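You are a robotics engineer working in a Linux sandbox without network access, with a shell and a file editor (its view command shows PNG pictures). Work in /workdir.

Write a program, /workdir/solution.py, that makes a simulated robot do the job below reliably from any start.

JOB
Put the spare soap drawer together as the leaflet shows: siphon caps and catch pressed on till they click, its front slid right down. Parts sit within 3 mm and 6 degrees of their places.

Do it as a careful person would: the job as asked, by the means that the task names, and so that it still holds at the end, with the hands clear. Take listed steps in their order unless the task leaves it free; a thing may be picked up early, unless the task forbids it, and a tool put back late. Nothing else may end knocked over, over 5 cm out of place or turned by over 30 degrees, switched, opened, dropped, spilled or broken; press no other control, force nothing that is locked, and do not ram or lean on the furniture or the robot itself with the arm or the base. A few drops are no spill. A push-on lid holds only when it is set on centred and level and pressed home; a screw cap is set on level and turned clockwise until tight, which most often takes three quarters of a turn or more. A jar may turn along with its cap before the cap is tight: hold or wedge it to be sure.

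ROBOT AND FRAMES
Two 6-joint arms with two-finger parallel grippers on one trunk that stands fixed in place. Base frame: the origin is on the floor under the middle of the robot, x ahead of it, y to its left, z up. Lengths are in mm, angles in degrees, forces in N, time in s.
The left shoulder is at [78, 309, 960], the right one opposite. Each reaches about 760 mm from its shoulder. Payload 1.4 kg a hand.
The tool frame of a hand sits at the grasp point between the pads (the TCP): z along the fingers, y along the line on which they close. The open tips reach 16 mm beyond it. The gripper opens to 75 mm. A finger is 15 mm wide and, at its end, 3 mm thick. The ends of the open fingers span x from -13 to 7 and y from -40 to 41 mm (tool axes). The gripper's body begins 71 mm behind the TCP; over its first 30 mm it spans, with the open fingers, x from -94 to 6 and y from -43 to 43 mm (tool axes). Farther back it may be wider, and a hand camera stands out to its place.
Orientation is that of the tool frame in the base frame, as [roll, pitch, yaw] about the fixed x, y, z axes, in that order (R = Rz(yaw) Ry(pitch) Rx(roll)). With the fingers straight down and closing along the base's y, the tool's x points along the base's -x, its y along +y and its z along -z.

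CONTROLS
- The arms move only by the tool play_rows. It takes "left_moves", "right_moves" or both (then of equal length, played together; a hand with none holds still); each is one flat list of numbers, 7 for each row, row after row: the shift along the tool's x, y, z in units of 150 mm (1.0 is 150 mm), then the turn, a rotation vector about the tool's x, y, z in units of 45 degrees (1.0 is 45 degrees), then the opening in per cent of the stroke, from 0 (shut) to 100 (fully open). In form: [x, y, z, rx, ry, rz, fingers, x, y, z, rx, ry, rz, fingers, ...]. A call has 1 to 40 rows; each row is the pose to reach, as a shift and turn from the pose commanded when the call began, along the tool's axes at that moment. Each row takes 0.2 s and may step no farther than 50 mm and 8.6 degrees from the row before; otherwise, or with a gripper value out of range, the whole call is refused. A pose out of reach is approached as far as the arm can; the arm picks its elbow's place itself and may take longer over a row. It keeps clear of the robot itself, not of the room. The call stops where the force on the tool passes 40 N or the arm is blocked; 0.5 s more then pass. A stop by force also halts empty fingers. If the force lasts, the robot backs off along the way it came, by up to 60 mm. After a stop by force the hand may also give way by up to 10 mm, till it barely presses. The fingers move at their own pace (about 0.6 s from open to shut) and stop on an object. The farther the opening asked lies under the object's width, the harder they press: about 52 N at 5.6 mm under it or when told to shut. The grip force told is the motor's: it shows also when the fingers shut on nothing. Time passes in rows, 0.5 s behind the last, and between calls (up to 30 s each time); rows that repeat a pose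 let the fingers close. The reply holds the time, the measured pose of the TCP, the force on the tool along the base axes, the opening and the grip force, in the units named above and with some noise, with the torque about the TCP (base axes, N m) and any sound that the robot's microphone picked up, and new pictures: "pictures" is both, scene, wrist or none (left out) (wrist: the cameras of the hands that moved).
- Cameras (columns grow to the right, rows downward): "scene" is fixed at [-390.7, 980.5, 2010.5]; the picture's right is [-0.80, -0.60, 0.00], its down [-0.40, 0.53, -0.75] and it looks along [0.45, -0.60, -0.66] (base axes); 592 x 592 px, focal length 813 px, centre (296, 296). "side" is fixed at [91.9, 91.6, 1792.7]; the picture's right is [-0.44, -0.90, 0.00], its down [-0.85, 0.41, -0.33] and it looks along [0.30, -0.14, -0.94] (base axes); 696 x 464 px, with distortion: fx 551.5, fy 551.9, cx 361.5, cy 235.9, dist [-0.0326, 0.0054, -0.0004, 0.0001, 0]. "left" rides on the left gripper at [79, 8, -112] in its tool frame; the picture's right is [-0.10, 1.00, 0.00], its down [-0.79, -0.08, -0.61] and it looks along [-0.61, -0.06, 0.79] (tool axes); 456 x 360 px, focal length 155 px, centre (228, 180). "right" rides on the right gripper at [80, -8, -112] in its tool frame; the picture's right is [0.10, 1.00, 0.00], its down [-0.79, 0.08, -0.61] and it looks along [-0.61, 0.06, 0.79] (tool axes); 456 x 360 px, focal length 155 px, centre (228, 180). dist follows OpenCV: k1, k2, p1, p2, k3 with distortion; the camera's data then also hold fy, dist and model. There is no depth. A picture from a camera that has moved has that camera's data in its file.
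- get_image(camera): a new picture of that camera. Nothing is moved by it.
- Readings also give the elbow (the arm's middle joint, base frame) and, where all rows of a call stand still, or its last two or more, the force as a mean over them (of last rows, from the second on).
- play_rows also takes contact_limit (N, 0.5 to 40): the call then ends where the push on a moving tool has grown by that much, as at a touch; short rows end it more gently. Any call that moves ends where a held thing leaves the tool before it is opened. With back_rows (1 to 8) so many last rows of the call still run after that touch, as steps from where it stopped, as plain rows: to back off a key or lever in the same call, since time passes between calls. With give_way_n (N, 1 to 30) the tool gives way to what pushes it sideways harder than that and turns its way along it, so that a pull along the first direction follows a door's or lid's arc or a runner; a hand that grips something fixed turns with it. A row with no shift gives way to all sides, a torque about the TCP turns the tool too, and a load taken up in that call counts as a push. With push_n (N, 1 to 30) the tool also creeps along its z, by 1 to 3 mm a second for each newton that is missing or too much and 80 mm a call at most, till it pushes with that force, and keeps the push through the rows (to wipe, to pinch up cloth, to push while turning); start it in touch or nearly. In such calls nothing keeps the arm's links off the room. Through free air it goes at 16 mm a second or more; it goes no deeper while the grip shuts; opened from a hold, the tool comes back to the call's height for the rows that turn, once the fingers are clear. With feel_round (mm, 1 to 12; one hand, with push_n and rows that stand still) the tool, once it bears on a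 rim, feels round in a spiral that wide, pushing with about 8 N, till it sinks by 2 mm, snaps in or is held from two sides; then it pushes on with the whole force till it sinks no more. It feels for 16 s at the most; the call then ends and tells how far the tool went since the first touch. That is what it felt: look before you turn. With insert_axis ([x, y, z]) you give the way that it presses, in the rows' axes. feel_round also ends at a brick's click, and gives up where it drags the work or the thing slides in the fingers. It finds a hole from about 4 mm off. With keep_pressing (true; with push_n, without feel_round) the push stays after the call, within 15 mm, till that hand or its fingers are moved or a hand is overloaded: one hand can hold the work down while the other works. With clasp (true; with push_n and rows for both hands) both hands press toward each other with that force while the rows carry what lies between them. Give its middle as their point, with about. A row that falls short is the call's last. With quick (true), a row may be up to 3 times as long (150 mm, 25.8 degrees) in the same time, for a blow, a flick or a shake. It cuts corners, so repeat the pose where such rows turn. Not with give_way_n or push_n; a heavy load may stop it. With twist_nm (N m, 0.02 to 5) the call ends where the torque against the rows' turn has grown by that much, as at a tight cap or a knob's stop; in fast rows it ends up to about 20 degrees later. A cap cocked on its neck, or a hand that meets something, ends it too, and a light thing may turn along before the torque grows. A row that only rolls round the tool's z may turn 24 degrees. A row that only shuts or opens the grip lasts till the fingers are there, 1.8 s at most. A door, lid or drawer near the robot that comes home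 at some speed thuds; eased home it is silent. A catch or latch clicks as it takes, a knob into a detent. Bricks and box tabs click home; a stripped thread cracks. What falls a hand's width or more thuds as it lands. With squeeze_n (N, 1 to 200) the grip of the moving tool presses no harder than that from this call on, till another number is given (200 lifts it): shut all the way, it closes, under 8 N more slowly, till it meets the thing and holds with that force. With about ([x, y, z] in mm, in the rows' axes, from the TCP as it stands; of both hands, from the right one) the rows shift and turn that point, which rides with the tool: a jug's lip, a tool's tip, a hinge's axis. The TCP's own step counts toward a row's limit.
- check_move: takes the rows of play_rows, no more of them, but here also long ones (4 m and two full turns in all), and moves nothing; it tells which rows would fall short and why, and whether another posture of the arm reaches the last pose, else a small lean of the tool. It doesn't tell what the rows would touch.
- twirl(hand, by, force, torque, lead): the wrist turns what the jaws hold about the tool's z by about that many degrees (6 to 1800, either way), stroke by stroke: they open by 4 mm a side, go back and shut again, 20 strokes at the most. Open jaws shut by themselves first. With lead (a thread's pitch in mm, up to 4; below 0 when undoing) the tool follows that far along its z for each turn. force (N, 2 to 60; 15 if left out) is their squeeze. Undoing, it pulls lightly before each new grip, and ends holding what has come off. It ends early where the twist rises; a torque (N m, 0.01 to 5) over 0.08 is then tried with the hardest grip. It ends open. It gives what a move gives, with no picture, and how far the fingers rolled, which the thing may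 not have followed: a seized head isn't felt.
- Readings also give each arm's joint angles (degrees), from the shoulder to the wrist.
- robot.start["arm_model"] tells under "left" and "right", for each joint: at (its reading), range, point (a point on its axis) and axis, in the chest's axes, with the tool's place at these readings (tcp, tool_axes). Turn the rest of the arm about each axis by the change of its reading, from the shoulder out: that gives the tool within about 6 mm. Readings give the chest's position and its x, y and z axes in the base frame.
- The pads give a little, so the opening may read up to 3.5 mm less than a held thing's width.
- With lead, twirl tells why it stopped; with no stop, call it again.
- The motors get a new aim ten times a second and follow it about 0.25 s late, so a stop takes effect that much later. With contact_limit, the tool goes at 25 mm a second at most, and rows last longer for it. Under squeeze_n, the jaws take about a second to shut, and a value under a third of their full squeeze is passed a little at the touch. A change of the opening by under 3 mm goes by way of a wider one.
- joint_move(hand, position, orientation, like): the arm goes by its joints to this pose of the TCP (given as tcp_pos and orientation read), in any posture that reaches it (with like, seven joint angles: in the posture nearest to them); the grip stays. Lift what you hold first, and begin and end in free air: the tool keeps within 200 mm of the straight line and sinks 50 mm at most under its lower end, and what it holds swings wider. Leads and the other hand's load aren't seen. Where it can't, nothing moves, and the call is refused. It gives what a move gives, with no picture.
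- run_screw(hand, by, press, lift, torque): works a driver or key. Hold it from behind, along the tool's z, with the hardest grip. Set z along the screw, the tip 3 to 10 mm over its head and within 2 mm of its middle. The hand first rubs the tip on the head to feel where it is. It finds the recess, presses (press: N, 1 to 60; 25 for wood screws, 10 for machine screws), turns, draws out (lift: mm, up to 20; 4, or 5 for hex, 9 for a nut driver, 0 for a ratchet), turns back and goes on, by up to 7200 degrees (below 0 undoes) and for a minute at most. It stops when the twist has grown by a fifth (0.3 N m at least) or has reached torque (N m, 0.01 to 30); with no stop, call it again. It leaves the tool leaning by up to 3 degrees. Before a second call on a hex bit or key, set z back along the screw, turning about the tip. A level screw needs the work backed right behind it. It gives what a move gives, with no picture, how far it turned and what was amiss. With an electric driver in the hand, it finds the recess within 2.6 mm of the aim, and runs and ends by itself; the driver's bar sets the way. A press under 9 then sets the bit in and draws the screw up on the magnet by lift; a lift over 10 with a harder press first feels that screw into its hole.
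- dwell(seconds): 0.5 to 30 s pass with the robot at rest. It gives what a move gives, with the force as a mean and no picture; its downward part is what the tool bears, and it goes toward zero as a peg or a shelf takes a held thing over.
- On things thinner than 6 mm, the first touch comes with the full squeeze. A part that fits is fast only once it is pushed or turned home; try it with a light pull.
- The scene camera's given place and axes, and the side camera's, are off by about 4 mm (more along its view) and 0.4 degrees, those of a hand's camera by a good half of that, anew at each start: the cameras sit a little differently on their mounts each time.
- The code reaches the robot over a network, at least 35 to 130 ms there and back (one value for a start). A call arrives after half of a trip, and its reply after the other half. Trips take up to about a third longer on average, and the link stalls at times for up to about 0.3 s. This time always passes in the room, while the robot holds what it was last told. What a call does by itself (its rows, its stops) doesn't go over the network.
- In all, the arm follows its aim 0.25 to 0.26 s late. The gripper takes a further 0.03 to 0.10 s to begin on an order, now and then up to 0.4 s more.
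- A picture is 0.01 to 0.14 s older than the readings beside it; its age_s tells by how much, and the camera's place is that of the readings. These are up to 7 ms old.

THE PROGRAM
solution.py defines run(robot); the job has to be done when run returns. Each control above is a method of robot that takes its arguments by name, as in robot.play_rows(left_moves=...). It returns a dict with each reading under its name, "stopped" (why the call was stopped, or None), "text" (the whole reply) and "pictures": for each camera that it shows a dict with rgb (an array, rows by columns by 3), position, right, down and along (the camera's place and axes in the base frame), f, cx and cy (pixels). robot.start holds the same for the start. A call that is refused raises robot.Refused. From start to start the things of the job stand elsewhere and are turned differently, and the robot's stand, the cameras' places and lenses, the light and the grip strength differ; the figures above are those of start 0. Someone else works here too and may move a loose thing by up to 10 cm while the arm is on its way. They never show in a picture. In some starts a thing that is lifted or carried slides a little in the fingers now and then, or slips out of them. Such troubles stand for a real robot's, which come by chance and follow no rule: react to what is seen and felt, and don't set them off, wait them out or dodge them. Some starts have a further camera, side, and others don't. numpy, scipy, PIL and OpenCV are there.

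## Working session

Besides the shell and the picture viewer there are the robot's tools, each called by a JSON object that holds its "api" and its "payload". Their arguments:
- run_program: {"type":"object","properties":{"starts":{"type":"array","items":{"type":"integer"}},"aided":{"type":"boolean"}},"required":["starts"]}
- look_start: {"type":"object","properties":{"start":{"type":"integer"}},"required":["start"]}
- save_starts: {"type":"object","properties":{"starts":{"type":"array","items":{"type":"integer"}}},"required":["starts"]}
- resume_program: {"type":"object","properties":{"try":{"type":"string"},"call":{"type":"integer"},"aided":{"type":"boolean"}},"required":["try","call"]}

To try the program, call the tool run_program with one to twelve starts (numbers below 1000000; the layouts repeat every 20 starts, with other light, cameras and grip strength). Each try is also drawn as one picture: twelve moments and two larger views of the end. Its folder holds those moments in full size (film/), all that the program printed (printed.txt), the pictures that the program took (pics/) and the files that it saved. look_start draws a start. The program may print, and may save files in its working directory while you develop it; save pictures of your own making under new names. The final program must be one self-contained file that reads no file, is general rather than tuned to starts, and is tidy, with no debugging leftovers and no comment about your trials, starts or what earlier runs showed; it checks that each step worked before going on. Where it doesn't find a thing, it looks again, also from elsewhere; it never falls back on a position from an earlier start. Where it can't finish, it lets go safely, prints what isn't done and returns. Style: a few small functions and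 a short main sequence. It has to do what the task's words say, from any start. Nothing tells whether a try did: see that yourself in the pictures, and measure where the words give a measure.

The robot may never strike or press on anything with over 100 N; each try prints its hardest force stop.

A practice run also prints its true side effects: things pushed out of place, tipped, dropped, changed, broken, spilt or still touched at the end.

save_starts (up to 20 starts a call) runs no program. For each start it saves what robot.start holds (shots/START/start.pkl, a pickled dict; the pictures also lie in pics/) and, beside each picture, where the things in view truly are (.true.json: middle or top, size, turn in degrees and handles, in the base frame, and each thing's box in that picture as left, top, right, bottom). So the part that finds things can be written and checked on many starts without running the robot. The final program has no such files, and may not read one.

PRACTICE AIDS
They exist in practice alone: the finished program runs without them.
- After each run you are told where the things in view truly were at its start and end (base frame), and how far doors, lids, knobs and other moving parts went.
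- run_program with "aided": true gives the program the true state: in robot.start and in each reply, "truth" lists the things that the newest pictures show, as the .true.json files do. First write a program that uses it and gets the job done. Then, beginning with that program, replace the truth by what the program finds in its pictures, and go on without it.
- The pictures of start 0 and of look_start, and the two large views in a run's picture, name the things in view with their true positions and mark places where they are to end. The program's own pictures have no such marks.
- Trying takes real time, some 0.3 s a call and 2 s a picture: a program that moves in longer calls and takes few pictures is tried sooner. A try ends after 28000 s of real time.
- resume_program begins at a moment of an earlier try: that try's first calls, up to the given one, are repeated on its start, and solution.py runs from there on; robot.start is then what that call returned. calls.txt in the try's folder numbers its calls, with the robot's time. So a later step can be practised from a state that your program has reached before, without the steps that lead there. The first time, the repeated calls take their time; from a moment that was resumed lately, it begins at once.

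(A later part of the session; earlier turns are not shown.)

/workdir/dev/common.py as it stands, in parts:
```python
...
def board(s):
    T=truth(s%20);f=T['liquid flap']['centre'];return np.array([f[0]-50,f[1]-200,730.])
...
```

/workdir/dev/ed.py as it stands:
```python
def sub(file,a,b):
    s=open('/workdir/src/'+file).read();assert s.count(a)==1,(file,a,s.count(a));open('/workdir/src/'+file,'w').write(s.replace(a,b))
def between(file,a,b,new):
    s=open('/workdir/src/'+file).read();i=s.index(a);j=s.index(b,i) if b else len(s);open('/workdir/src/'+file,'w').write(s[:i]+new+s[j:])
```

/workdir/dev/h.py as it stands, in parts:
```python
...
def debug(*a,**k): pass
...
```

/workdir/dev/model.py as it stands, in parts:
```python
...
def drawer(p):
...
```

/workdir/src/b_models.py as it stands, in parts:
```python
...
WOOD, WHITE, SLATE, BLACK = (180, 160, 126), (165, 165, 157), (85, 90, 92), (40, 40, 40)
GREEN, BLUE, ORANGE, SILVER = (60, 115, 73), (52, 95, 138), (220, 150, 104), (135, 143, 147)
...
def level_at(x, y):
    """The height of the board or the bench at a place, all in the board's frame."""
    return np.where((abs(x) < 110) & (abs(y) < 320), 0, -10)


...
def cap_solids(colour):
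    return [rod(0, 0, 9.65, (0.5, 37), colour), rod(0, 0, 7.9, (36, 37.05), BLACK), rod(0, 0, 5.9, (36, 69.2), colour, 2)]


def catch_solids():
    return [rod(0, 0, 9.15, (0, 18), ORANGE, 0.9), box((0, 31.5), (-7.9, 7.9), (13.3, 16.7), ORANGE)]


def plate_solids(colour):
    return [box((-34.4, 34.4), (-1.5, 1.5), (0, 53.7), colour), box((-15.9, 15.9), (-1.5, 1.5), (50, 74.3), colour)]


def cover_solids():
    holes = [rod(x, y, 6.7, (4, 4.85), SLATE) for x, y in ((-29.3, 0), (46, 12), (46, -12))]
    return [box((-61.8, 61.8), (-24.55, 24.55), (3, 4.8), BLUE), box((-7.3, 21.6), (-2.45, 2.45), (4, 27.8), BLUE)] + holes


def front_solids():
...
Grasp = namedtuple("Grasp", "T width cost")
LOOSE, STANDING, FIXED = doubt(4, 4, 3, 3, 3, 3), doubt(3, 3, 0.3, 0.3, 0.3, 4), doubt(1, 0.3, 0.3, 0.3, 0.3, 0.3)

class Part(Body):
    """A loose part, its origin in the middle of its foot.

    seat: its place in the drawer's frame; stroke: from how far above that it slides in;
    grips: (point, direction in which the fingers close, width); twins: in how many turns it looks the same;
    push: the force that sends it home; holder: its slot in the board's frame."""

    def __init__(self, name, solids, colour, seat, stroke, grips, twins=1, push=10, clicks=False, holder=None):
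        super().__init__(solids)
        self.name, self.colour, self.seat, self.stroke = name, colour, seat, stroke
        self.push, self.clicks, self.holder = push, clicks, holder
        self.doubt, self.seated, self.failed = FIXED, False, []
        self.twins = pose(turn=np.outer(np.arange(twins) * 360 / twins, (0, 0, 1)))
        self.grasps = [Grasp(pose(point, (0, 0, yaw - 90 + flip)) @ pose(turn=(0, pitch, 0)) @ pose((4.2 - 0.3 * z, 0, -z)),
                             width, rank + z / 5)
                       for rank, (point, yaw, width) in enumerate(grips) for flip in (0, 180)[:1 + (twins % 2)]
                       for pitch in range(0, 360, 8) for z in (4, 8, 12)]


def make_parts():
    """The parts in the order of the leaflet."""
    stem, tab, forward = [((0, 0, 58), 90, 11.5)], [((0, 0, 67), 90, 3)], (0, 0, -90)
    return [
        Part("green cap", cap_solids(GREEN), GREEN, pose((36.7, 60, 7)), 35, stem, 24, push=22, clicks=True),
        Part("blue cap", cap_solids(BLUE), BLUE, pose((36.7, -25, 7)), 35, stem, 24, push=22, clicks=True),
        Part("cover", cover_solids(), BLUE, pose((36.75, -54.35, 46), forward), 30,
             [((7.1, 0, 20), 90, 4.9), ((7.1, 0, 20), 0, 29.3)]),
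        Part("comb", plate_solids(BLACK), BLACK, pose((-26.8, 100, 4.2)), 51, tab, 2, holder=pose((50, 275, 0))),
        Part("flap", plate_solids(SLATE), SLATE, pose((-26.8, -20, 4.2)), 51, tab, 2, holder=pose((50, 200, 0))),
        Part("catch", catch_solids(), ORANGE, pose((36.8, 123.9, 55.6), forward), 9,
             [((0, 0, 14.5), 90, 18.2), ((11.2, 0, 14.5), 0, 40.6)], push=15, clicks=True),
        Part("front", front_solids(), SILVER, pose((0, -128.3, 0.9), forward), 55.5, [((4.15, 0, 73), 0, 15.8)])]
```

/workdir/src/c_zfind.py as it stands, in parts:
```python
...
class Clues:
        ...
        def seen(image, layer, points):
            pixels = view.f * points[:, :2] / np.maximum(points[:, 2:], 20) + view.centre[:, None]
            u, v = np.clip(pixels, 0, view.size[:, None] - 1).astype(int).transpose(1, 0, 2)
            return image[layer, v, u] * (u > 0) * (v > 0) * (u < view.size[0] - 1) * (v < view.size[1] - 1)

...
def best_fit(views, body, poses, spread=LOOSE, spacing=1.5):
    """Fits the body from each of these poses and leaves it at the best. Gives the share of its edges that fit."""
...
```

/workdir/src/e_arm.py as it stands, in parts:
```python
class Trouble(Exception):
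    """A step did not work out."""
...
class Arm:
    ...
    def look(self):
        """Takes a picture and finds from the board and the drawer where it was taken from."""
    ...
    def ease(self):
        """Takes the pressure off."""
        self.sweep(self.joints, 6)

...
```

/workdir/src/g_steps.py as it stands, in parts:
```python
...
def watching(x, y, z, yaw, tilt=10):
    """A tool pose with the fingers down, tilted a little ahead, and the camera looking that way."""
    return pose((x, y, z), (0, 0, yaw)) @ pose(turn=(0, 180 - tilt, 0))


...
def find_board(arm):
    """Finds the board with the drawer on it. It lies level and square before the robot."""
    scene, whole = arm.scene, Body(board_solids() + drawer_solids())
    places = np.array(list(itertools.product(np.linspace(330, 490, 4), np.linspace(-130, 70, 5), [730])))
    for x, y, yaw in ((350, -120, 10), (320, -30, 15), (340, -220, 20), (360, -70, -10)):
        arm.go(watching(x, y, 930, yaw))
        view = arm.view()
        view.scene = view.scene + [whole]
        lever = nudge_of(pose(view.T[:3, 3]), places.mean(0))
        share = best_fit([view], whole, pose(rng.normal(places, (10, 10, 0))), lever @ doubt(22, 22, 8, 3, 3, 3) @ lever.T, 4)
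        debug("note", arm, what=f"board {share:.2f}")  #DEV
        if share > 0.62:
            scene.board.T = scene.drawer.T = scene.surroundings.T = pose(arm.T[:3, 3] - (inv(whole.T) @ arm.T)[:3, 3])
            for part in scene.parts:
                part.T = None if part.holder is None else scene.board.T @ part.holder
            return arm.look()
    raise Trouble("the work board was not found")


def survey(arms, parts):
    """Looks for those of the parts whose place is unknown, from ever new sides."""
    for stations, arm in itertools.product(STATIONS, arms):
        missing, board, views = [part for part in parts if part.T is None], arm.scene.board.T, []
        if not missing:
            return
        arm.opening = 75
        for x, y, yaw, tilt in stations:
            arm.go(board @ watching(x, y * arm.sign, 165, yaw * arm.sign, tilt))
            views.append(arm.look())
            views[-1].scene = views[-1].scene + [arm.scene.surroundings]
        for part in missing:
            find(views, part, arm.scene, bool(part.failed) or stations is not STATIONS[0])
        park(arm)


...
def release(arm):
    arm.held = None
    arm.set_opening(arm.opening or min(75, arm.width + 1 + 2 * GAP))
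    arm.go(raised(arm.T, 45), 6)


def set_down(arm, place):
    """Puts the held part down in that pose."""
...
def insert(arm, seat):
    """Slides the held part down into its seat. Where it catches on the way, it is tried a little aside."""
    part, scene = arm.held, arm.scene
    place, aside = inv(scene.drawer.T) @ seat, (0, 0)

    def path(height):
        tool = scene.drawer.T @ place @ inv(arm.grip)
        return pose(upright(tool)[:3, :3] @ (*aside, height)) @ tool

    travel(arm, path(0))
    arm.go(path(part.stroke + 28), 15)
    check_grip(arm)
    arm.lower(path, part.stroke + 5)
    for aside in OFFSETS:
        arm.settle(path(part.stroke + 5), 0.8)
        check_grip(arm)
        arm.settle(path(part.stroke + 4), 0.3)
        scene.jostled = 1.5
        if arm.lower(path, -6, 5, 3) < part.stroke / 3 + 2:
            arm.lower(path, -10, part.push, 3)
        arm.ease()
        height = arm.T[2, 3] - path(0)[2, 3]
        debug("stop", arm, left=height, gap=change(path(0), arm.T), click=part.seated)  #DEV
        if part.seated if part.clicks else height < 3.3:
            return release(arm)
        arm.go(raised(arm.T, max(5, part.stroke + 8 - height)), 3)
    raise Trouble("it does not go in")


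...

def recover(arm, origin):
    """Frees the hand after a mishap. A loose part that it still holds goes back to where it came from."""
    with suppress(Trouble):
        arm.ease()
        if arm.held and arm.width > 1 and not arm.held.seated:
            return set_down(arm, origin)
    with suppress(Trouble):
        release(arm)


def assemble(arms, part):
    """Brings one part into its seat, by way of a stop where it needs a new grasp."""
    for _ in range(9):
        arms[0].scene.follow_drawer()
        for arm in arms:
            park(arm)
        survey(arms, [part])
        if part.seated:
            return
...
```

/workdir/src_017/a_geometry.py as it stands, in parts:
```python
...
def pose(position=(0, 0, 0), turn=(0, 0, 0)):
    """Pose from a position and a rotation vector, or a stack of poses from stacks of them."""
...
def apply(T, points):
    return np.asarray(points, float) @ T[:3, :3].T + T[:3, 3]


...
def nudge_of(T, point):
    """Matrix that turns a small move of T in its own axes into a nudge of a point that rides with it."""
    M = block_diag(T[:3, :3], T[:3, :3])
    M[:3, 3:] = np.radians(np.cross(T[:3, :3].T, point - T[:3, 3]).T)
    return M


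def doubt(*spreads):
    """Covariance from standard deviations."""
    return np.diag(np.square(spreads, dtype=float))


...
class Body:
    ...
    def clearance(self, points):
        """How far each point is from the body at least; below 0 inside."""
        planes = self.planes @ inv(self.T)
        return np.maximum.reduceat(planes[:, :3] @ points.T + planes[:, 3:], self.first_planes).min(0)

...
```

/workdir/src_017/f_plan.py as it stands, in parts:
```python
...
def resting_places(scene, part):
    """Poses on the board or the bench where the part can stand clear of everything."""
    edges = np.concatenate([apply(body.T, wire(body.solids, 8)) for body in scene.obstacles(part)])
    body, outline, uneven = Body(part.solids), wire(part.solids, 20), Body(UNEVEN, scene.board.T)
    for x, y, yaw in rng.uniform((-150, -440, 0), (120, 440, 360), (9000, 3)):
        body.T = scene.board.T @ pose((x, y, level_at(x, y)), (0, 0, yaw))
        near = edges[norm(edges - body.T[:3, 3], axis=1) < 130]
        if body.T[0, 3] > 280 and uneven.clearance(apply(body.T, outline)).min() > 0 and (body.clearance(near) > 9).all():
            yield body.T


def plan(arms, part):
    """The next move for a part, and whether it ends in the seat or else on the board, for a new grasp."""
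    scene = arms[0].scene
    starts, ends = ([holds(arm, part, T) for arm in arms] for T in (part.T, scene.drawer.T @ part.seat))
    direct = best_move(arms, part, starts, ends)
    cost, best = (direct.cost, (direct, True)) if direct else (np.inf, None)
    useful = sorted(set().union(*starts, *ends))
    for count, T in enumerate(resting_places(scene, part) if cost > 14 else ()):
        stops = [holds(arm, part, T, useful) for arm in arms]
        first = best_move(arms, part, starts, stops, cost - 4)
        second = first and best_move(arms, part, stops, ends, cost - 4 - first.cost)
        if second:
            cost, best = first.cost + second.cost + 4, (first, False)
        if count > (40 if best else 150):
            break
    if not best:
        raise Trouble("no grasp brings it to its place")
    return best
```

View /workdir/v/a.png

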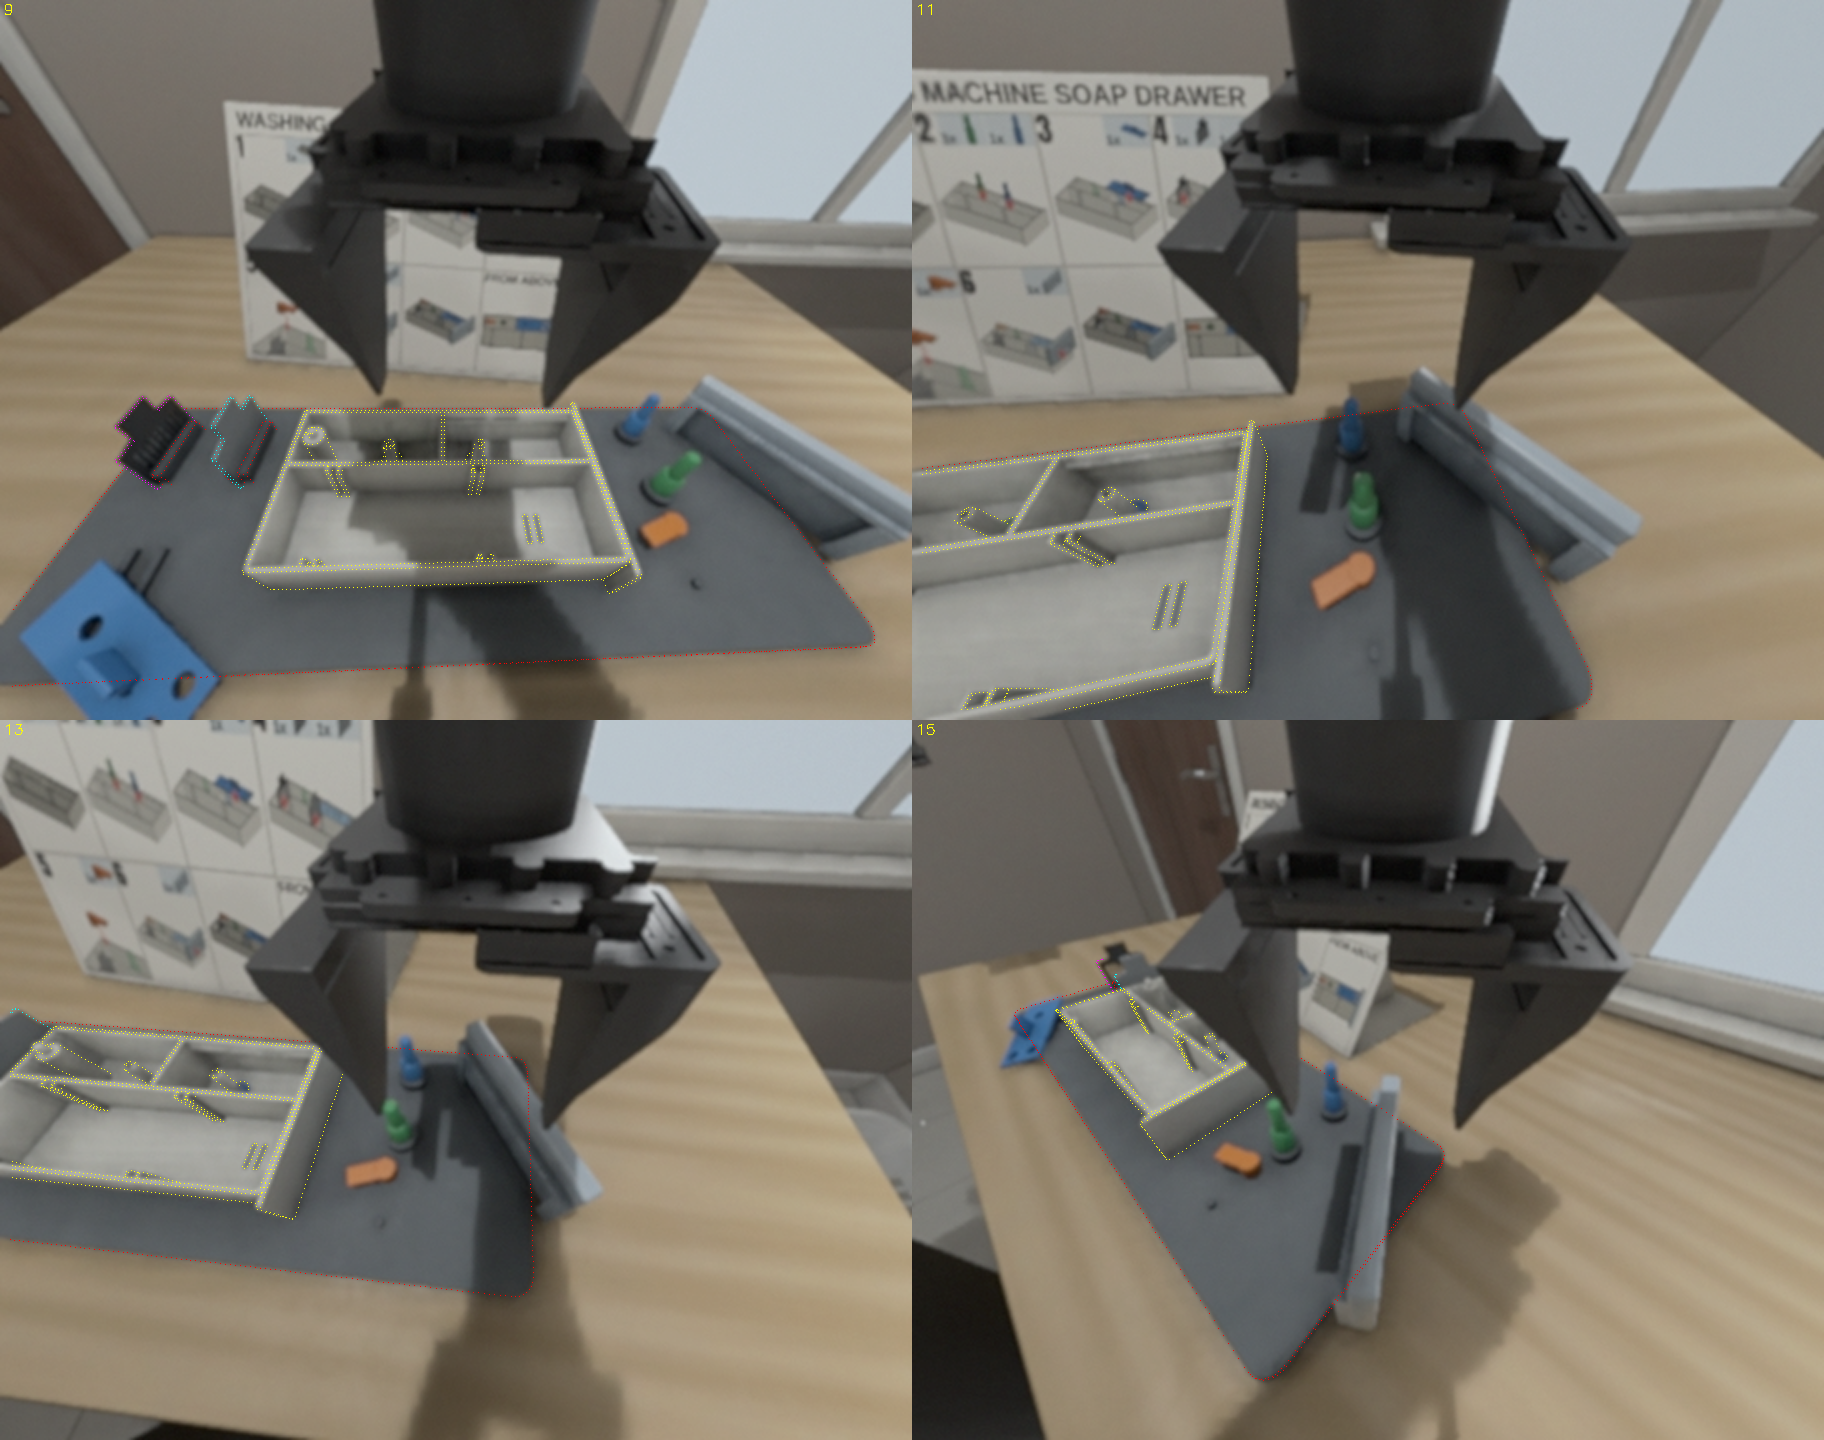

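```bash
cd /workdir/dev; python - <<'E'
from ed import *
between('g_steps.py','    for x, y, yaw in ((350, -120, 10)','def survey','''    seen = []
    for x, y, yaw in ((350, -120, 10), (320, -30, 15), (340, -220, 20), (360, -70, -10), (400, -100, 0), (280, -120, 0)):
        arm.go(watching(x, y, 930, yaw))
        view = arm.view()
        view.scene = view.scene + [whole]
        lever = nudge_of(pose(view.T[:3, 3]), places.mean(0))
        share = best_fit([view], whole, pose(rng.normal(places, (10, 10, 0))), lever @ doubt(22, 22, 8, 3, 3, 3) @ lever.T, 4)
        middle = arm.T[:3, 3] - (inv(whole.T) @ arm.T)[:3, 3]
        debug("note", arm, what=f"board {share:.2f}")  #DEV
        if share > 0.65 or share > 0.48 and any(norm(middle - earlier) < 15 for earlier in seen):
            scene.board.T = scene.drawer.T = scene.surroundings.T = pose(middle)
            for part in scene.parts:
                part.T = None if part.holder is None else scene.board.T @ part.holder
            return arm.look()
        seen.append(middle)
    raise Trouble("the work board was not found")


''')
sub('g_steps.py','height < 3.3:','height < part.leeway:')
between('g_steps.py','def recover(','def assemble','''def recover(arm, origin):
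    """Frees the hand after a mishap. A loose part that it still holds goes back to where it came from."""
    for place in (origin, origin, None):
        with suppress(Trouble):
            arm.ease()
            loose = arm.held and arm.width > 1 and not arm.held.seated
            return set_down(arm, place) if loose and place is not None else release(arm)


''')
between('f_plan.py','    for x, y, yaw in rng.uniform((-150','def plan(','''    for y in rng.uniform(-440, 440, 300):
        for x, yaw in rng.uniform((-150, 0), (120, 360), (150, 2)):
            body.T = scene.board.T @ pose((x, y, level_at(x, y)), (0, 0, yaw))
            if body.T[0, 3] > 280 and uneven.clearance(apply(body.T, outline)).min() > 0:
                if (body.clearance(edges[norm(edges - body.T[:3, 3], axis=1) < 130]) > 9).all():
                    yield body.T
                    break


''')
between('b_models.py','class Part(Body)',None,'''class Part(Body):
    """A loose part, its origin in the middle of its foot.

    seat: its place in the drawer's frame; stroke: from how far above that it slides in;
    grips: (point, direction in which the fingers close, width, cost); twins: in how many turns it looks the same;
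    push: the force that sends it home; leeway: how far over its seat it has passed all that it could catch on,
    or None if a click tells that; holder: its slot in the board's frame."""

    def __init__(self, name, solids, colour, seat, stroke, grips, twins=1, push=10, leeway=None, holder=None):
        super().__init__(solids)
        self.name, self.colour, self.seat, self.stroke = name, colour, seat, stroke
        self.push, self.leeway, self.clicks, self.holder = push, leeway, leeway is None, holder
        self.doubt, self.seated, self.failed = FIXED, False, []
        self.twins = pose(turn=np.outer(np.arange(twins) * 360 / twins, (0, 0, 1)))
        self.grasps = [Grasp(pose(point, (0, 0, yaw - 90 + flip)) @ pose(turn=(0, pitch, 0)) @ pose((4.2 - 0.3 * z, 0, -z)),
                             width, cost + z / 5)
                       for point, yaw, width, cost in grips for flip in (0, 180)[:1 + (twins % 2)]
                       for pitch in range(0, 360, 8) for z in (4, 8, 12)]


def make_parts():
    """The parts in the order of the leaflet."""
    stem, tab, forward = [((0, 0, 58), 90, 11.5, 0)], [((0, 0, 67), 90, 3, 0)], (0, 0, -90)
    return [
        Part("green cap", cap_solids(GREEN), GREEN, pose((36.7, 60, 7)), 35, stem, 24, push=22),
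        Part("blue cap", cap_solids(BLUE), BLUE, pose((36.7, -25, 7)), 35, stem, 24, push=22),
        Part("cover", cover_solids(), BLUE, pose((36.75, -54.35, 46), forward), 30,
             [((7.1, 0, 20), 90, 4.9, 0), ((7.1, 0, 20), 0, 29.3, 1)], leeway=2),
        Part("comb", plate_solids(BLACK), BLACK, pose((-26.8, 100, 4.2)), 51, tab, 2, leeway=14, holder=pose((50, 275, 0))),
        Part("flap", plate_solids(SLATE), SLATE, pose((-26.8, -20, 4.2)), 51, tab, 2, leeway=14, holder=pose((50, 200, 0))),
        Part("catch", catch_solids(), ORANGE, pose((36.8, 123.9, 55.6), forward), 9,
             [((0, 0, 14.5), 90, 18.2, 0), ((11.2, 0, 14.5), 0, 40.6, 7)], push=15),
        Part("front", front_solids(), SILVER, pose((0, -128.3, 0.9), forward), 55.5,
             [((4.15, 0, 73), 0, 15.8, 0)], push=13, leeway=5)]
''')
E
python t50.py 10,11,13,1,5,8; cd ..; dev/mk.sh
```

```text
10 cover l7 w29 z[0.0 -0.1 -1.0] cam[467 301 856] >[-150 26] | cover r4 | flap r11 57
11 cover l5 w5 z[0.0 -0.2 -1.0] cam[247 410 852] | catch r4 >[84 -396] | catch r7 | front r7 >[-31 -433] 53
13 cover l4 w5 z[0.0 -0.1 -1.0] cam[470 380 847] >[-148 117] | cover r4 | flap l8 | catch r3 >[-147 130] 64
1 cover l11 w5 z[0.2 0.4 -0.9] cam[226 109 817] | catch r7 12
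5 green r7 | cover l4 w5 z[0.1 -0.0 -1.0] cam[411 415 848] >[40 435] | cover l8 | catch l9 37
8 cover r6 w5 z[-0.0 -0.1 -1.0] cam[236 -53 861] | catch r7 16
```

{"api": "run_program", "payload": {"starts": [2000,2010,2013,2001,2005,2011,2019,2004,2006,2012,2014,2015], "aided": true}}

```text
start 2000: the program ran to its end; ended at 1163 s after 673 calls; force stops 0; side effects: none; picture: runs/019_start2000/film.png
truly, at the start (base frame, mm): softener cover middle [441.0, 189.0, 751.0], turned -112.0 degrees; liquid flap middle [535.0, 120.0, 767.0], turned -90.0 degrees; lint comb middle [535.0, 195.0, 767.0], turned -90.0 degrees; drawer front middle [478.0, -385.0, 769.0], turned 46.0 degrees; blue siphon cap middle [534.0, -294.0, 764.0], turned 83.0 degrees; green siphon cap middle [490.0, -280.0, 764.0], turned -90.0 degrees; release catch middle [415.0, -287.0, 739.0], turned -90.0 degrees
truly, at the end (base frame, mm): softener cover middle [524.0, -135.0, 790.0], turned -90.0 degrees; liquid flap middle [460.0, -101.0, 771.0], turned -90.0 degrees; lint comb middle [461.0, 19.0, 771.0], turned -90.0 degrees; drawer front middle [375.0, -297.0, 742.0], turned 0.0 degrees; blue siphon cap middle [523.0, -105.0, 772.0], turned 98.0 degrees; green siphon cap middle [523.0, -20.0, 772.0], turned -66.0 degrees; release catch middle [523.0, 32.0, 794.0], turned -91.0 degrees
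Stopped: no grasp brings it to its place. Not fitted: front

start 2010: the program ran to its end; ended at 1067 s after 632 calls; force stops 0; side effects: none; picture: runs/019_start2010/film.png
truly, at the start (base frame, mm): softener cover middle [432.0, 218.0, 740.0], turned -22.0 degrees; liquid flap middle [485.0, 70.0, 767.0], turned -90.0 degrees; lint comb middle [485.0, 145.0, 767.0], turned -90.0 degrees; drawer front middle [435.0, -414.0, 769.0], turned -90.0 degrees; blue siphon cap middle [505.0, -330.0, 764.0], turned -90.0 degrees; green siphon cap middle [412.0, -334.0, 764.0], turned -76.0 degrees; release catch middle [365.0, -337.0, 739.0], turned -90.0 degrees
truly, at the end (base frame, mm): softener cover middle [474.0, -184.0, 790.0], turned -89.0 degrees; liquid flap middle [409.0, -151.0, 771.0], turned -89.0 degrees; lint comb middle [408.0, -32.0, 771.0], turned -89.0 degrees; drawer front middle [437.0, -259.0, 770.0], turned -89.0 degrees; blue siphon cap middle [473.0, -156.0, 772.0], turned -69.0 degrees; green siphon cap middle [472.0, -71.0, 772.0], turned -46.0 degrees; release catch middle [471.0, -18.0, 794.0], turned -89.0 degrees; spare soap drawer middle [435.0, -123.0, 762.0], turned -89.0 degrees; dark work board middle [435.0, -130.0, 734.0], turned -90.0 degrees

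start 2013: the program ran to its end; ended at 1144 s after 715 calls; force stops 0; side effects: none; picture: runs/019_start2013/film.png
truly, at the start (base frame, mm): softener cover middle [522.0, 287.0, 740.0], turned 122.0 degrees; liquid flap middle [485.0, 120.0, 767.0], turned -90.0 degrees; lint comb middle [485.0, 195.0, 767.0], turned -90.0 degrees; drawer front middle [435.0, -364.0, 769.0], turned -90.0 degrees; blue siphon cap middle [505.0, -280.0, 764.0], turned -90.0 degrees; green siphon cap middle [440.0, -280.0, 764.0], turned -90.0 degrees; release catch middle [389.0, -288.0, 739.0], turned 29.0 degrees
truly, at the end (base frame, mm): softener cover middle [472.0, -135.0, 790.0], turned -90.0 degrees; liquid flap middle [409.0, -101.0, 771.0], turned -90.0 degrees; lint comb middle [410.0, 19.0, 771.0], turned -90.0 degrees; drawer front middle [436.0, -208.0, 770.0], turned -90.0 degrees; blue siphon cap middle [473.0, -105.0, 772.0], turned -70.0 degrees; green siphon cap middle [473.0, -20.0, 772.0], turned -69.0 degrees; release catch middle [472.0, 32.0, 794.0], turned -90.0 degrees

start 2001: the program ran to its end; ended at 1079 s after 657 calls; force stops 0; side effects: none; picture: runs/019_start2001/film.png
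truly, at the start (base frame, mm): softener cover middle [267.0, 222.0, 743.0], turned 70.0 degrees; liquid flap middle [435.0, 120.0, 767.0], turned -90.0 degrees; lint comb middle [435.0, 195.0, 767.0], turned -90.0 degrees; drawer front middle [385.0, -364.0, 769.0], turned -90.0 degrees; blue siphon cap middle [455.0, -280.0, 764.0], turned -90.0 degrees; green siphon cap middle [390.0, -280.0, 764.0], turned -90.0 degrees; release catch middle [344.0, -295.0, 739.0], turned 113.0 degrees; spare soap drawer middle [385.0, -72.0, 762.0], turned -90.0 degrees; dark work board middle [385.0, -80.0, 734.0], turned -90.0 degrees; drawer leaflet middle [628.0, -117.0, 853.0], turned -92.0 degrees
truly, at the end (base frame, mm): softener cover middle [423.0, -134.0, 790.0], turned -90.0 degrees; liquid flap middle [359.0, -101.0, 771.0], turned -90.0 degrees; lint comb middle [359.0, 19.0, 771.0], turned -89.0 degrees; drawer front middle [387.0, -208.0, 770.0], turned -90.0 degrees; blue siphon cap middle [423.0, -105.0, 772.0], turned -57.0 degrees; green siphon cap middle [423.0, -20.0, 772.0], turned -67.0 degrees; release catch middle [423.0, 32.0, 794.0], turned -90.0 degrees; spare soap drawer middle [386.0, -72.0, 762.0], turned -90.0 degrees; dark work board middle [385.0, -80.0, 734.0], turned -90.0 degrees

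start 2005: the program ran to its end; ended at 934 s after 537 calls; force stops 0; side effects: none; picture: runs/019_start2005/film.png
truly, at the start (base frame, mm): softener cover middle [504.0, 384.0, 734.0], turned 163.0 degrees; liquid flap middle [485.0, 220.0, 767.0], turned -90.0 degrees; lint comb middle [485.0, 295.0, 767.0], turned -90.0 degrees; drawer front middle [435.0, -264.0, 769.0], turned -90.0 degrees; blue siphon cap middle [488.0, -200.0, 764.0], turned -48.0 degrees; green siphon cap middle [440.0, -180.0, 764.0], turned -90.0 degrees; release catch middle [365.0, -186.0, 739.0], turned -90.0 degrees
truly, at the end (base frame, mm): softener cover middle [474.0, -34.0, 790.0], turned -90.0 degrees; liquid flap middle [410.0, 1.0, 771.0], turned -90.0 degrees; lint comb middle [410.0, 121.0, 771.0], turned -90.0 degrees; drawer front middle [437.0, -107.0, 770.0], turned -90.0 degrees; blue siphon cap middle [473.0, -4.0, 772.0], turned -33.0 degrees; green siphon cap middle [473.0, 81.0, 772.0], turned 5.0 degrees; release catch middle [473.0, 134.0, 794.0], turned -90.0 degrees

start 2011: the program ran to its end; ended at 980 s after 584 calls; force stops 0; side effects: none; picture: runs/019_start2011/film.png
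truly, at the start (base frame, mm): softener cover middle [270.0, 316.0, 747.0], turned -74.0 degrees; liquid flap middle [385.0, 220.0, 767.0], turned -90.0 degrees; lint comb middle [385.0, 295.0, 767.0], turned -90.0 degrees; drawer front middle [342.0, -264.0, 769.0], turned 96.0 degrees; blue siphon cap middle [405.0, -180.0, 764.0], turned -90.0 degrees; green siphon cap middle [340.0, -180.0, 764.0], turned -90.0 degrees; release catch middle [278.0, -176.0, 739.0], turned 171.0 degrees; spare soap drawer middle [335.0, 29.0, 762.0], turned -90.0 degrees; dark work board middle [335.0, 20.0, 734.0], turned -90.0 degrees; drawer leaflet middle [597.0, -96.0, 853.0], turned -95.0 degrees
truly, at the end (base frame, mm): softener cover middle [373.0, -33.0, 790.0], turned -90.0 degrees; liquid flap middle [309.0, 0.0, 771.0], turned -90.0 degrees; lint comb middle [309.0, 119.0, 771.0], turned -90.0 degrees; drawer front middle [336.0, -108.0, 770.0], turned -90.0 degrees; blue siphon cap middle [372.0, -5.0, 772.0], turned -59.0 degrees; green siphon cap middle [372.0, 80.0, 772.0], turned -61.0 degrees; release catch middle [372.0, 133.0, 794.0], turned -89.0 degrees

start 2019: the program ran to its end; ended at 844 s after 505 calls; force stops 0; side effects: none; picture: runs/019_start2019/film.png
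truly, at the start (base frame, mm): softener cover middle [282.0, 140.0, 750.0], turned -121.0 degrees; liquid flap middle [435.0, 120.0, 767.0], turned -90.0 degrees; lint comb middle [435.0, 195.0, 767.0], turned -90.0 degrees; drawer front middle [402.0, -378.0, 769.0], turned -58.0 degrees; blue siphon cap middle [455.0, -280.0, 764.0], turned -90.0 degrees; green siphon cap middle [390.0, -280.0, 764.0], turned -90.0 degrees; release catch middle [352.0, -262.0, 739.0], turned 108.0 degrees; spare soap drawer middle [385.0, -72.0, 762.0], turned -90.0 degrees; dark work board middle [385.0, -80.0, 734.0], turned -90.0 degrees; drawer leaflet middle [656.0, -23.0, 853.0], turned -96.0 degrees
truly, at the end (base frame, mm): softener cover middle [423.0, -136.0, 790.0], turned -90.0 degrees; liquid flap middle [359.0, -101.0, 771.0], turned -90.0 degrees; lint comb middle [359.0, 19.0, 771.0], turned -90.0 degrees; drawer front middle [386.0, -209.0, 770.0], turned -90.0 degrees; blue siphon cap middle [423.0, -106.0, 772.0], turned -70.0 degrees; green siphon cap middle [423.0, -21.0, 772.0], turned -1.0 degrees; release catch middle [423.0, 32.0, 794.0], turned -91.0 degrees; spare soap drawer middle [386.0, -72.0, 762.0], turned -90.0 degrees; dark work board middle [385.0, -80.0, 734.0], turned -90.0 degrees

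start 2004: the program ran to its end; ended at 891 s after 555 calls; force stops 0; side effects: none; picture: runs/019_start2004/film.png
truly, at the start (base frame, mm): softener cover middle [335.0, 277.0, 740.0], turned -64.0 degrees; liquid flap middle [385.0, 120.0, 767.0], turned -90.0 degrees; lint comb middle [385.0, 195.0, 767.0], turned -90.0 degrees; drawer front middle [335.0, -364.0, 769.0], turned -90.0 degrees; blue siphon cap middle [405.0, -280.0, 764.0], turned -90.0 degrees; green siphon cap middle [340.0, -280.0, 764.0], turned -90.0 degrees; release catch middle [295.0, -274.0, 739.0], turned 143.0 degrees; spare soap drawer middle [335.0, -72.0, 762.0], turned -90.0 degrees; dark work board middle [335.0, -80.0, 734.0], turned -90.0 degrees; drawer leaflet middle [613.0, -57.0, 853.0], turned -80.0 degrees
truly, at the end (base frame, mm): softener cover middle [373.0, -136.0, 790.0], turned -90.0 degrees; liquid flap middle [309.0, -102.0, 771.0], turned -90.0 degrees; lint comb middle [308.0, 18.0, 771.0], turned -90.0 degrees; drawer front middle [336.0, -209.0, 770.0], turned -90.0 degrees; blue siphon cap middle [372.0, -106.0, 772.0], turned -65.0 degrees; green siphon cap middle [372.0, -21.0, 772.0], turned -58.0 degrees; release catch middle [372.0, 31.0, 794.0], turned -91.0 degrees; spare soap drawer middle [335.0, -73.0, 762.0], turned -90.0 degrees; dark work board middle [335.0, -80.0, 734.0], turned -90.0 degrees

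start 2006: the program ran to its end; ended at 816 s after 488 calls; force stops 0; side effects: none; picture: runs/019_start2006/film.png
truly, at the start (base frame, mm): softener cover middle [360.0, 225.0, 749.0], turned -23.0 degrees; liquid flap middle [485.0, 220.0, 767.0], turned -90.0 degrees; lint comb middle [485.0, 295.0, 767.0], turned -90.0 degrees; drawer front middle [435.0, -264.0, 769.0], turned -90.0 degrees; blue siphon cap middle [505.0, -180.0, 764.0], turned -90.0 degrees; green siphon cap middle [440.0, -180.0, 764.0], turned -90.0 degrees; release catch middle [365.0, -186.0, 739.0], turned -90.0 degrees; spare soap drawer middle [435.0, 29.0, 762.0], turned -90.0 degrees; dark work board middle [435.0, 20.0, 734.0], turned -90.0 degrees; drawer leaflet middle [715.0, 33.0, 853.0], turned -85.0 degrees
truly, at the end (base frame, mm): softener cover middle [474.0, -35.0, 790.0], turned -90.0 degrees; liquid flap middle [410.0, -1.0, 771.0], turned -90.0 degrees; lint comb middle [409.0, 119.0, 771.0], turned -90.0 degrees; drawer front middle [438.0, -108.0, 770.0], turned -90.0 degrees; blue siphon cap middle [473.0, -5.0, 772.0], turned -80.0 degrees; green siphon cap middle [473.0, 80.0, 772.0], turned -78.0 degrees; release catch middle [472.0, 133.0, 794.0], turned -91.0 degrees

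start 2012: the program ran to its end; ended at 867 s after 525 calls; force stops 0; side effects: none; picture: runs/019_start2012/film.png
truly, at the start (base frame, mm): softener cover middle [332.0, 321.0, 741.0], turned -61.0 degrees; liquid flap middle [435.0, 170.0, 767.0], turned -90.0 degrees; lint comb middle [435.0, 245.0, 767.0], turned -90.0 degrees; drawer front middle [385.0, -314.0, 769.0], turned -90.0 degrees; blue siphon cap middle [455.0, -230.0, 764.0], turned -90.0 degrees; green siphon cap middle [390.0, -230.0, 764.0], turned -90.0 degrees; release catch middle [348.0, -237.0, 739.0], turned 121.0 degrees; spare soap drawer middle [385.0, -22.0, 762.0], turned -90.0 degrees; dark work board middle [385.0, -30.0, 734.0], turned -90.0 degrees
truly, at the end (base frame, mm): softener cover middle [423.0, -85.0, 790.0], turned -90.0 degrees; liquid flap middle [360.0, -50.0, 771.0], turned -90.0 degrees; lint comb middle [359.0, 70.0, 771.0], turned -89.0 degrees; drawer front middle [387.0, -158.0, 770.0], turned -90.0 degrees; blue siphon cap middle [423.0, -55.0, 772.0], turned -66.0 degrees; green siphon cap middle [422.0, 30.0, 772.0], turned -58.0 degrees; release catch middle [423.0, 82.0, 794.0], turned -89.0 degrees

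start 2014: the program ran to its end; ended at 857 s after 512 calls; force stops 0; side effects: none; picture: runs/019_start2014/film.png
truly, at the start (base frame, mm): softener cover middle [473.0, 378.0, 740.0], turned 34.0 degrees; liquid flap middle [435.0, 220.0, 767.0], turned -90.0 degrees; lint comb middle [435.0, 295.0, 767.0], turned -90.0 degrees; drawer front middle [385.0, -264.0, 769.0], turned -90.0 degrees; blue siphon cap middle [455.0, -180.0, 764.0], turned -90.0 degrees; green siphon cap middle [390.0, -180.0, 764.0], turned -90.0 degrees; release catch middle [315.0, -186.0, 739.0], turned -90.0 degrees; spare soap drawer middle [385.0, 29.0, 762.0], turned -90.0 degrees; dark work board middle [385.0, 20.0, 734.0], turned -90.0 degrees; drawer leaflet middle [667.0, -23.0, 853.0], turned -101.0 degrees
truly, at the end (base frame, mm): softener cover middle [423.0, -35.0, 790.0], turned -90.0 degrees; liquid flap middle [360.0, -1.0, 771.0], turned -90.0 degrees; lint comb middle [358.0, 120.0, 771.0], turned -90.0 degrees; drawer front middle [387.0, -108.0, 770.0], turned -90.0 degrees; blue siphon cap middle [423.0, -5.0, 772.0], turned -61.0 degrees; green siphon cap middle [422.0, 80.0, 772.0], turned -76.0 degrees; release catch middle [422.0, 133.0, 794.0], turned -88.0 degrees

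start 2015: the program ran to its end; ended at 904 s after 536 calls; force stops 0; side effects: none; picture: runs/019_start2015/film.png
truly, at the start (base frame, mm): softener cover middle [285.0, 340.0, 751.0], turned -77.0 degrees; liquid flap middle [385.0, 270.0, 767.0], turned -90.0 degrees; lint comb middle [385.0, 345.0, 767.0], turned -90.0 degrees; drawer front middle [347.0, -240.0, 769.0], turned 84.0 degrees; blue siphon cap middle [405.0, -130.0, 764.0], turned -90.0 degrees; green siphon cap middle [359.0, -113.0, 764.0], turned 154.0 degrees; release catch middle [265.0, -136.0, 739.0], turned -90.0 degrees; spare soap drawer middle [335.0, 79.0, 762.0], turned -90.0 degrees; dark work board middle [335.0, 70.0, 734.0], turned -90.0 degrees; drawer leaflet middle [615.0, 114.0, 853.0], turned -102.0 degrees
truly, at the end (base frame, mm): softener cover middle [372.0, 15.0, 790.0], turned -90.0 degrees; liquid flap middle [308.0, 50.0, 771.0], turned -90.0 degrees; lint comb middle [308.0, 170.0, 771.0], turned -90.0 degrees; drawer front middle [335.0, -58.0, 770.0], turned -90.0 degrees; blue siphon cap middle [372.0, 45.0, 772.0], turned -72.0 degrees; green siphon cap middle [372.0, 130.0, 772.0], turned -179.0 degrees; release catch middle [372.0, 183.0, 794.0], turned -90.0 degrees; spare soap drawer middle [335.0, 79.0, 762.0], turned -90.0 degrees; dark work board middle [335.0, 70.0, 734.0], turned -90.0 degrees
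```

```bash
cd /workdir/dev; python lg.py 19 | awk 'length($0)>45 || /==/' | cut -c1-420
```

```text
== start 2000 t 1163 cpu 217
 <2 board 0.81> F10green:0.74 F11blue :0.78 F13catch:0.83 F14front:0.87 F23cover:0.96t7
#612 catch l7: U669[-0.9 0.6 -2.7] s677:-1.7* r681:0.32
#735 front r5: (left the760) TROUBLE761 stopped in row 7 (right hand): the held thing left the tool; the commanded pose is now the F773front:0.73t79
== start 2001 t 1079 cpu 161
 <3 board 0.82> F11green:0.73 F12blue :0.77 F14catch:0.79 F15front:0.82 F24cover:0.94t11
#254 cover r4: s325:7.3 s356:7.7 s386:7.6 s419:8.8 s452:-0.5
== start 2004 t 891 cpu 134
 <3 board 0.92> F11green:0.73 F12blue :0.78 F14catch:0.90 F15front:0.88 F24cover:0.98t6
#193 cover l8: L196[0.9 0.5][1.8 0.4 1.7]!2 s270:-0.2
#470 catch r4: U487[1.1 3.6 -3.7] TROUBLE488 the hand is caught on something F501catch:0.91
== start 2005 t 934 cpu 151
 <3 board 0.79> F11green:0.84t3 F12blue :0.73 F14catch:0.83 F15front:0.86 F24cover:0.96
== start 2006 t 816 cpu 120
 <3 board 0.75> F11green:0.70 F12blue :0.82 F14catch:0.92 F15front:0.81 F24cover:0.96t12
== start 2010 t 1067 cpu 187
 <2 board 0.74> F10green:0.79 F11blue :0.71 F13catch:0.80 F14front:0.79 F23cover:0.97t8
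#440 flap r11: s520:0.6 r524:0.00 TROUBLE526 it is not seen in its place F538flap:0.72
== start 2011 t 980 cpu 160
 <3 board 0.80> F11green:0.74 F12blue :0.82 F14catch:0.89 F15front:0.89 F24cover:0.96t7
== start 2012 t 867 cpu 158
 <3 board 0.66> F11green:0.59 F12blue :0.62 F14catch:0.62 F15front:0.63 F24cover:0.96t6
#540 front r6 STOP: TROUBLE551 a finger came down on something F563front:0.80
== start 2013 t 1144 cpu 210
 <2 board 0.76> F10green:0.75 F11blue :0.77 F13catch:0.88 F14front:0.85 F23cover:0.96t5
#215 cover l4 STOP: L218[0.9 0.3][-5.3 4.7 -2.4]!6
#668 front r5: (left the692) TROUBLE693 stopped in row 3 (right hand): the held thing left the tool; the commanded pose is now the F704front:0.86
== start 2014 t 857 cpu 142
 <3 board 0.78> F11green:0.71 F12blue :0.74 F14catch:0.91 F15front:0.84 F24cover:0.93t6
#205 cover l4: r209:0.00 TROUBLE210 it is not where it was F223cover:0.91
#480 catch l7: g512[-2.4 0.5 0.1] g526[-2.6 0.6 0.1] s542:-1.2*
== start 2015 t 904 cpu 133
 <3 board 0.80> F11green:0.75 F12blue :0.77 F14catch:0.95 F15front:0.85 F24cover:0.96t8
#194 cover l4: L197[0.9 0.4][1.8 0.5 0.7]!6 s256:8.3 s292:-0.6
== start 2019 t 844 cpu 142
 <3 board 0.73> F11green:0.77 F12blue :0.80 F14catch:0.89 F15front:0.84 F24cover:0.94t15
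#459 catch r4: U476[-1.4 -0.4 -2.8] U478[-1.4 -0.3 -6.6] TROUBLE479 the hand is caught on something F492catch:0.91
```

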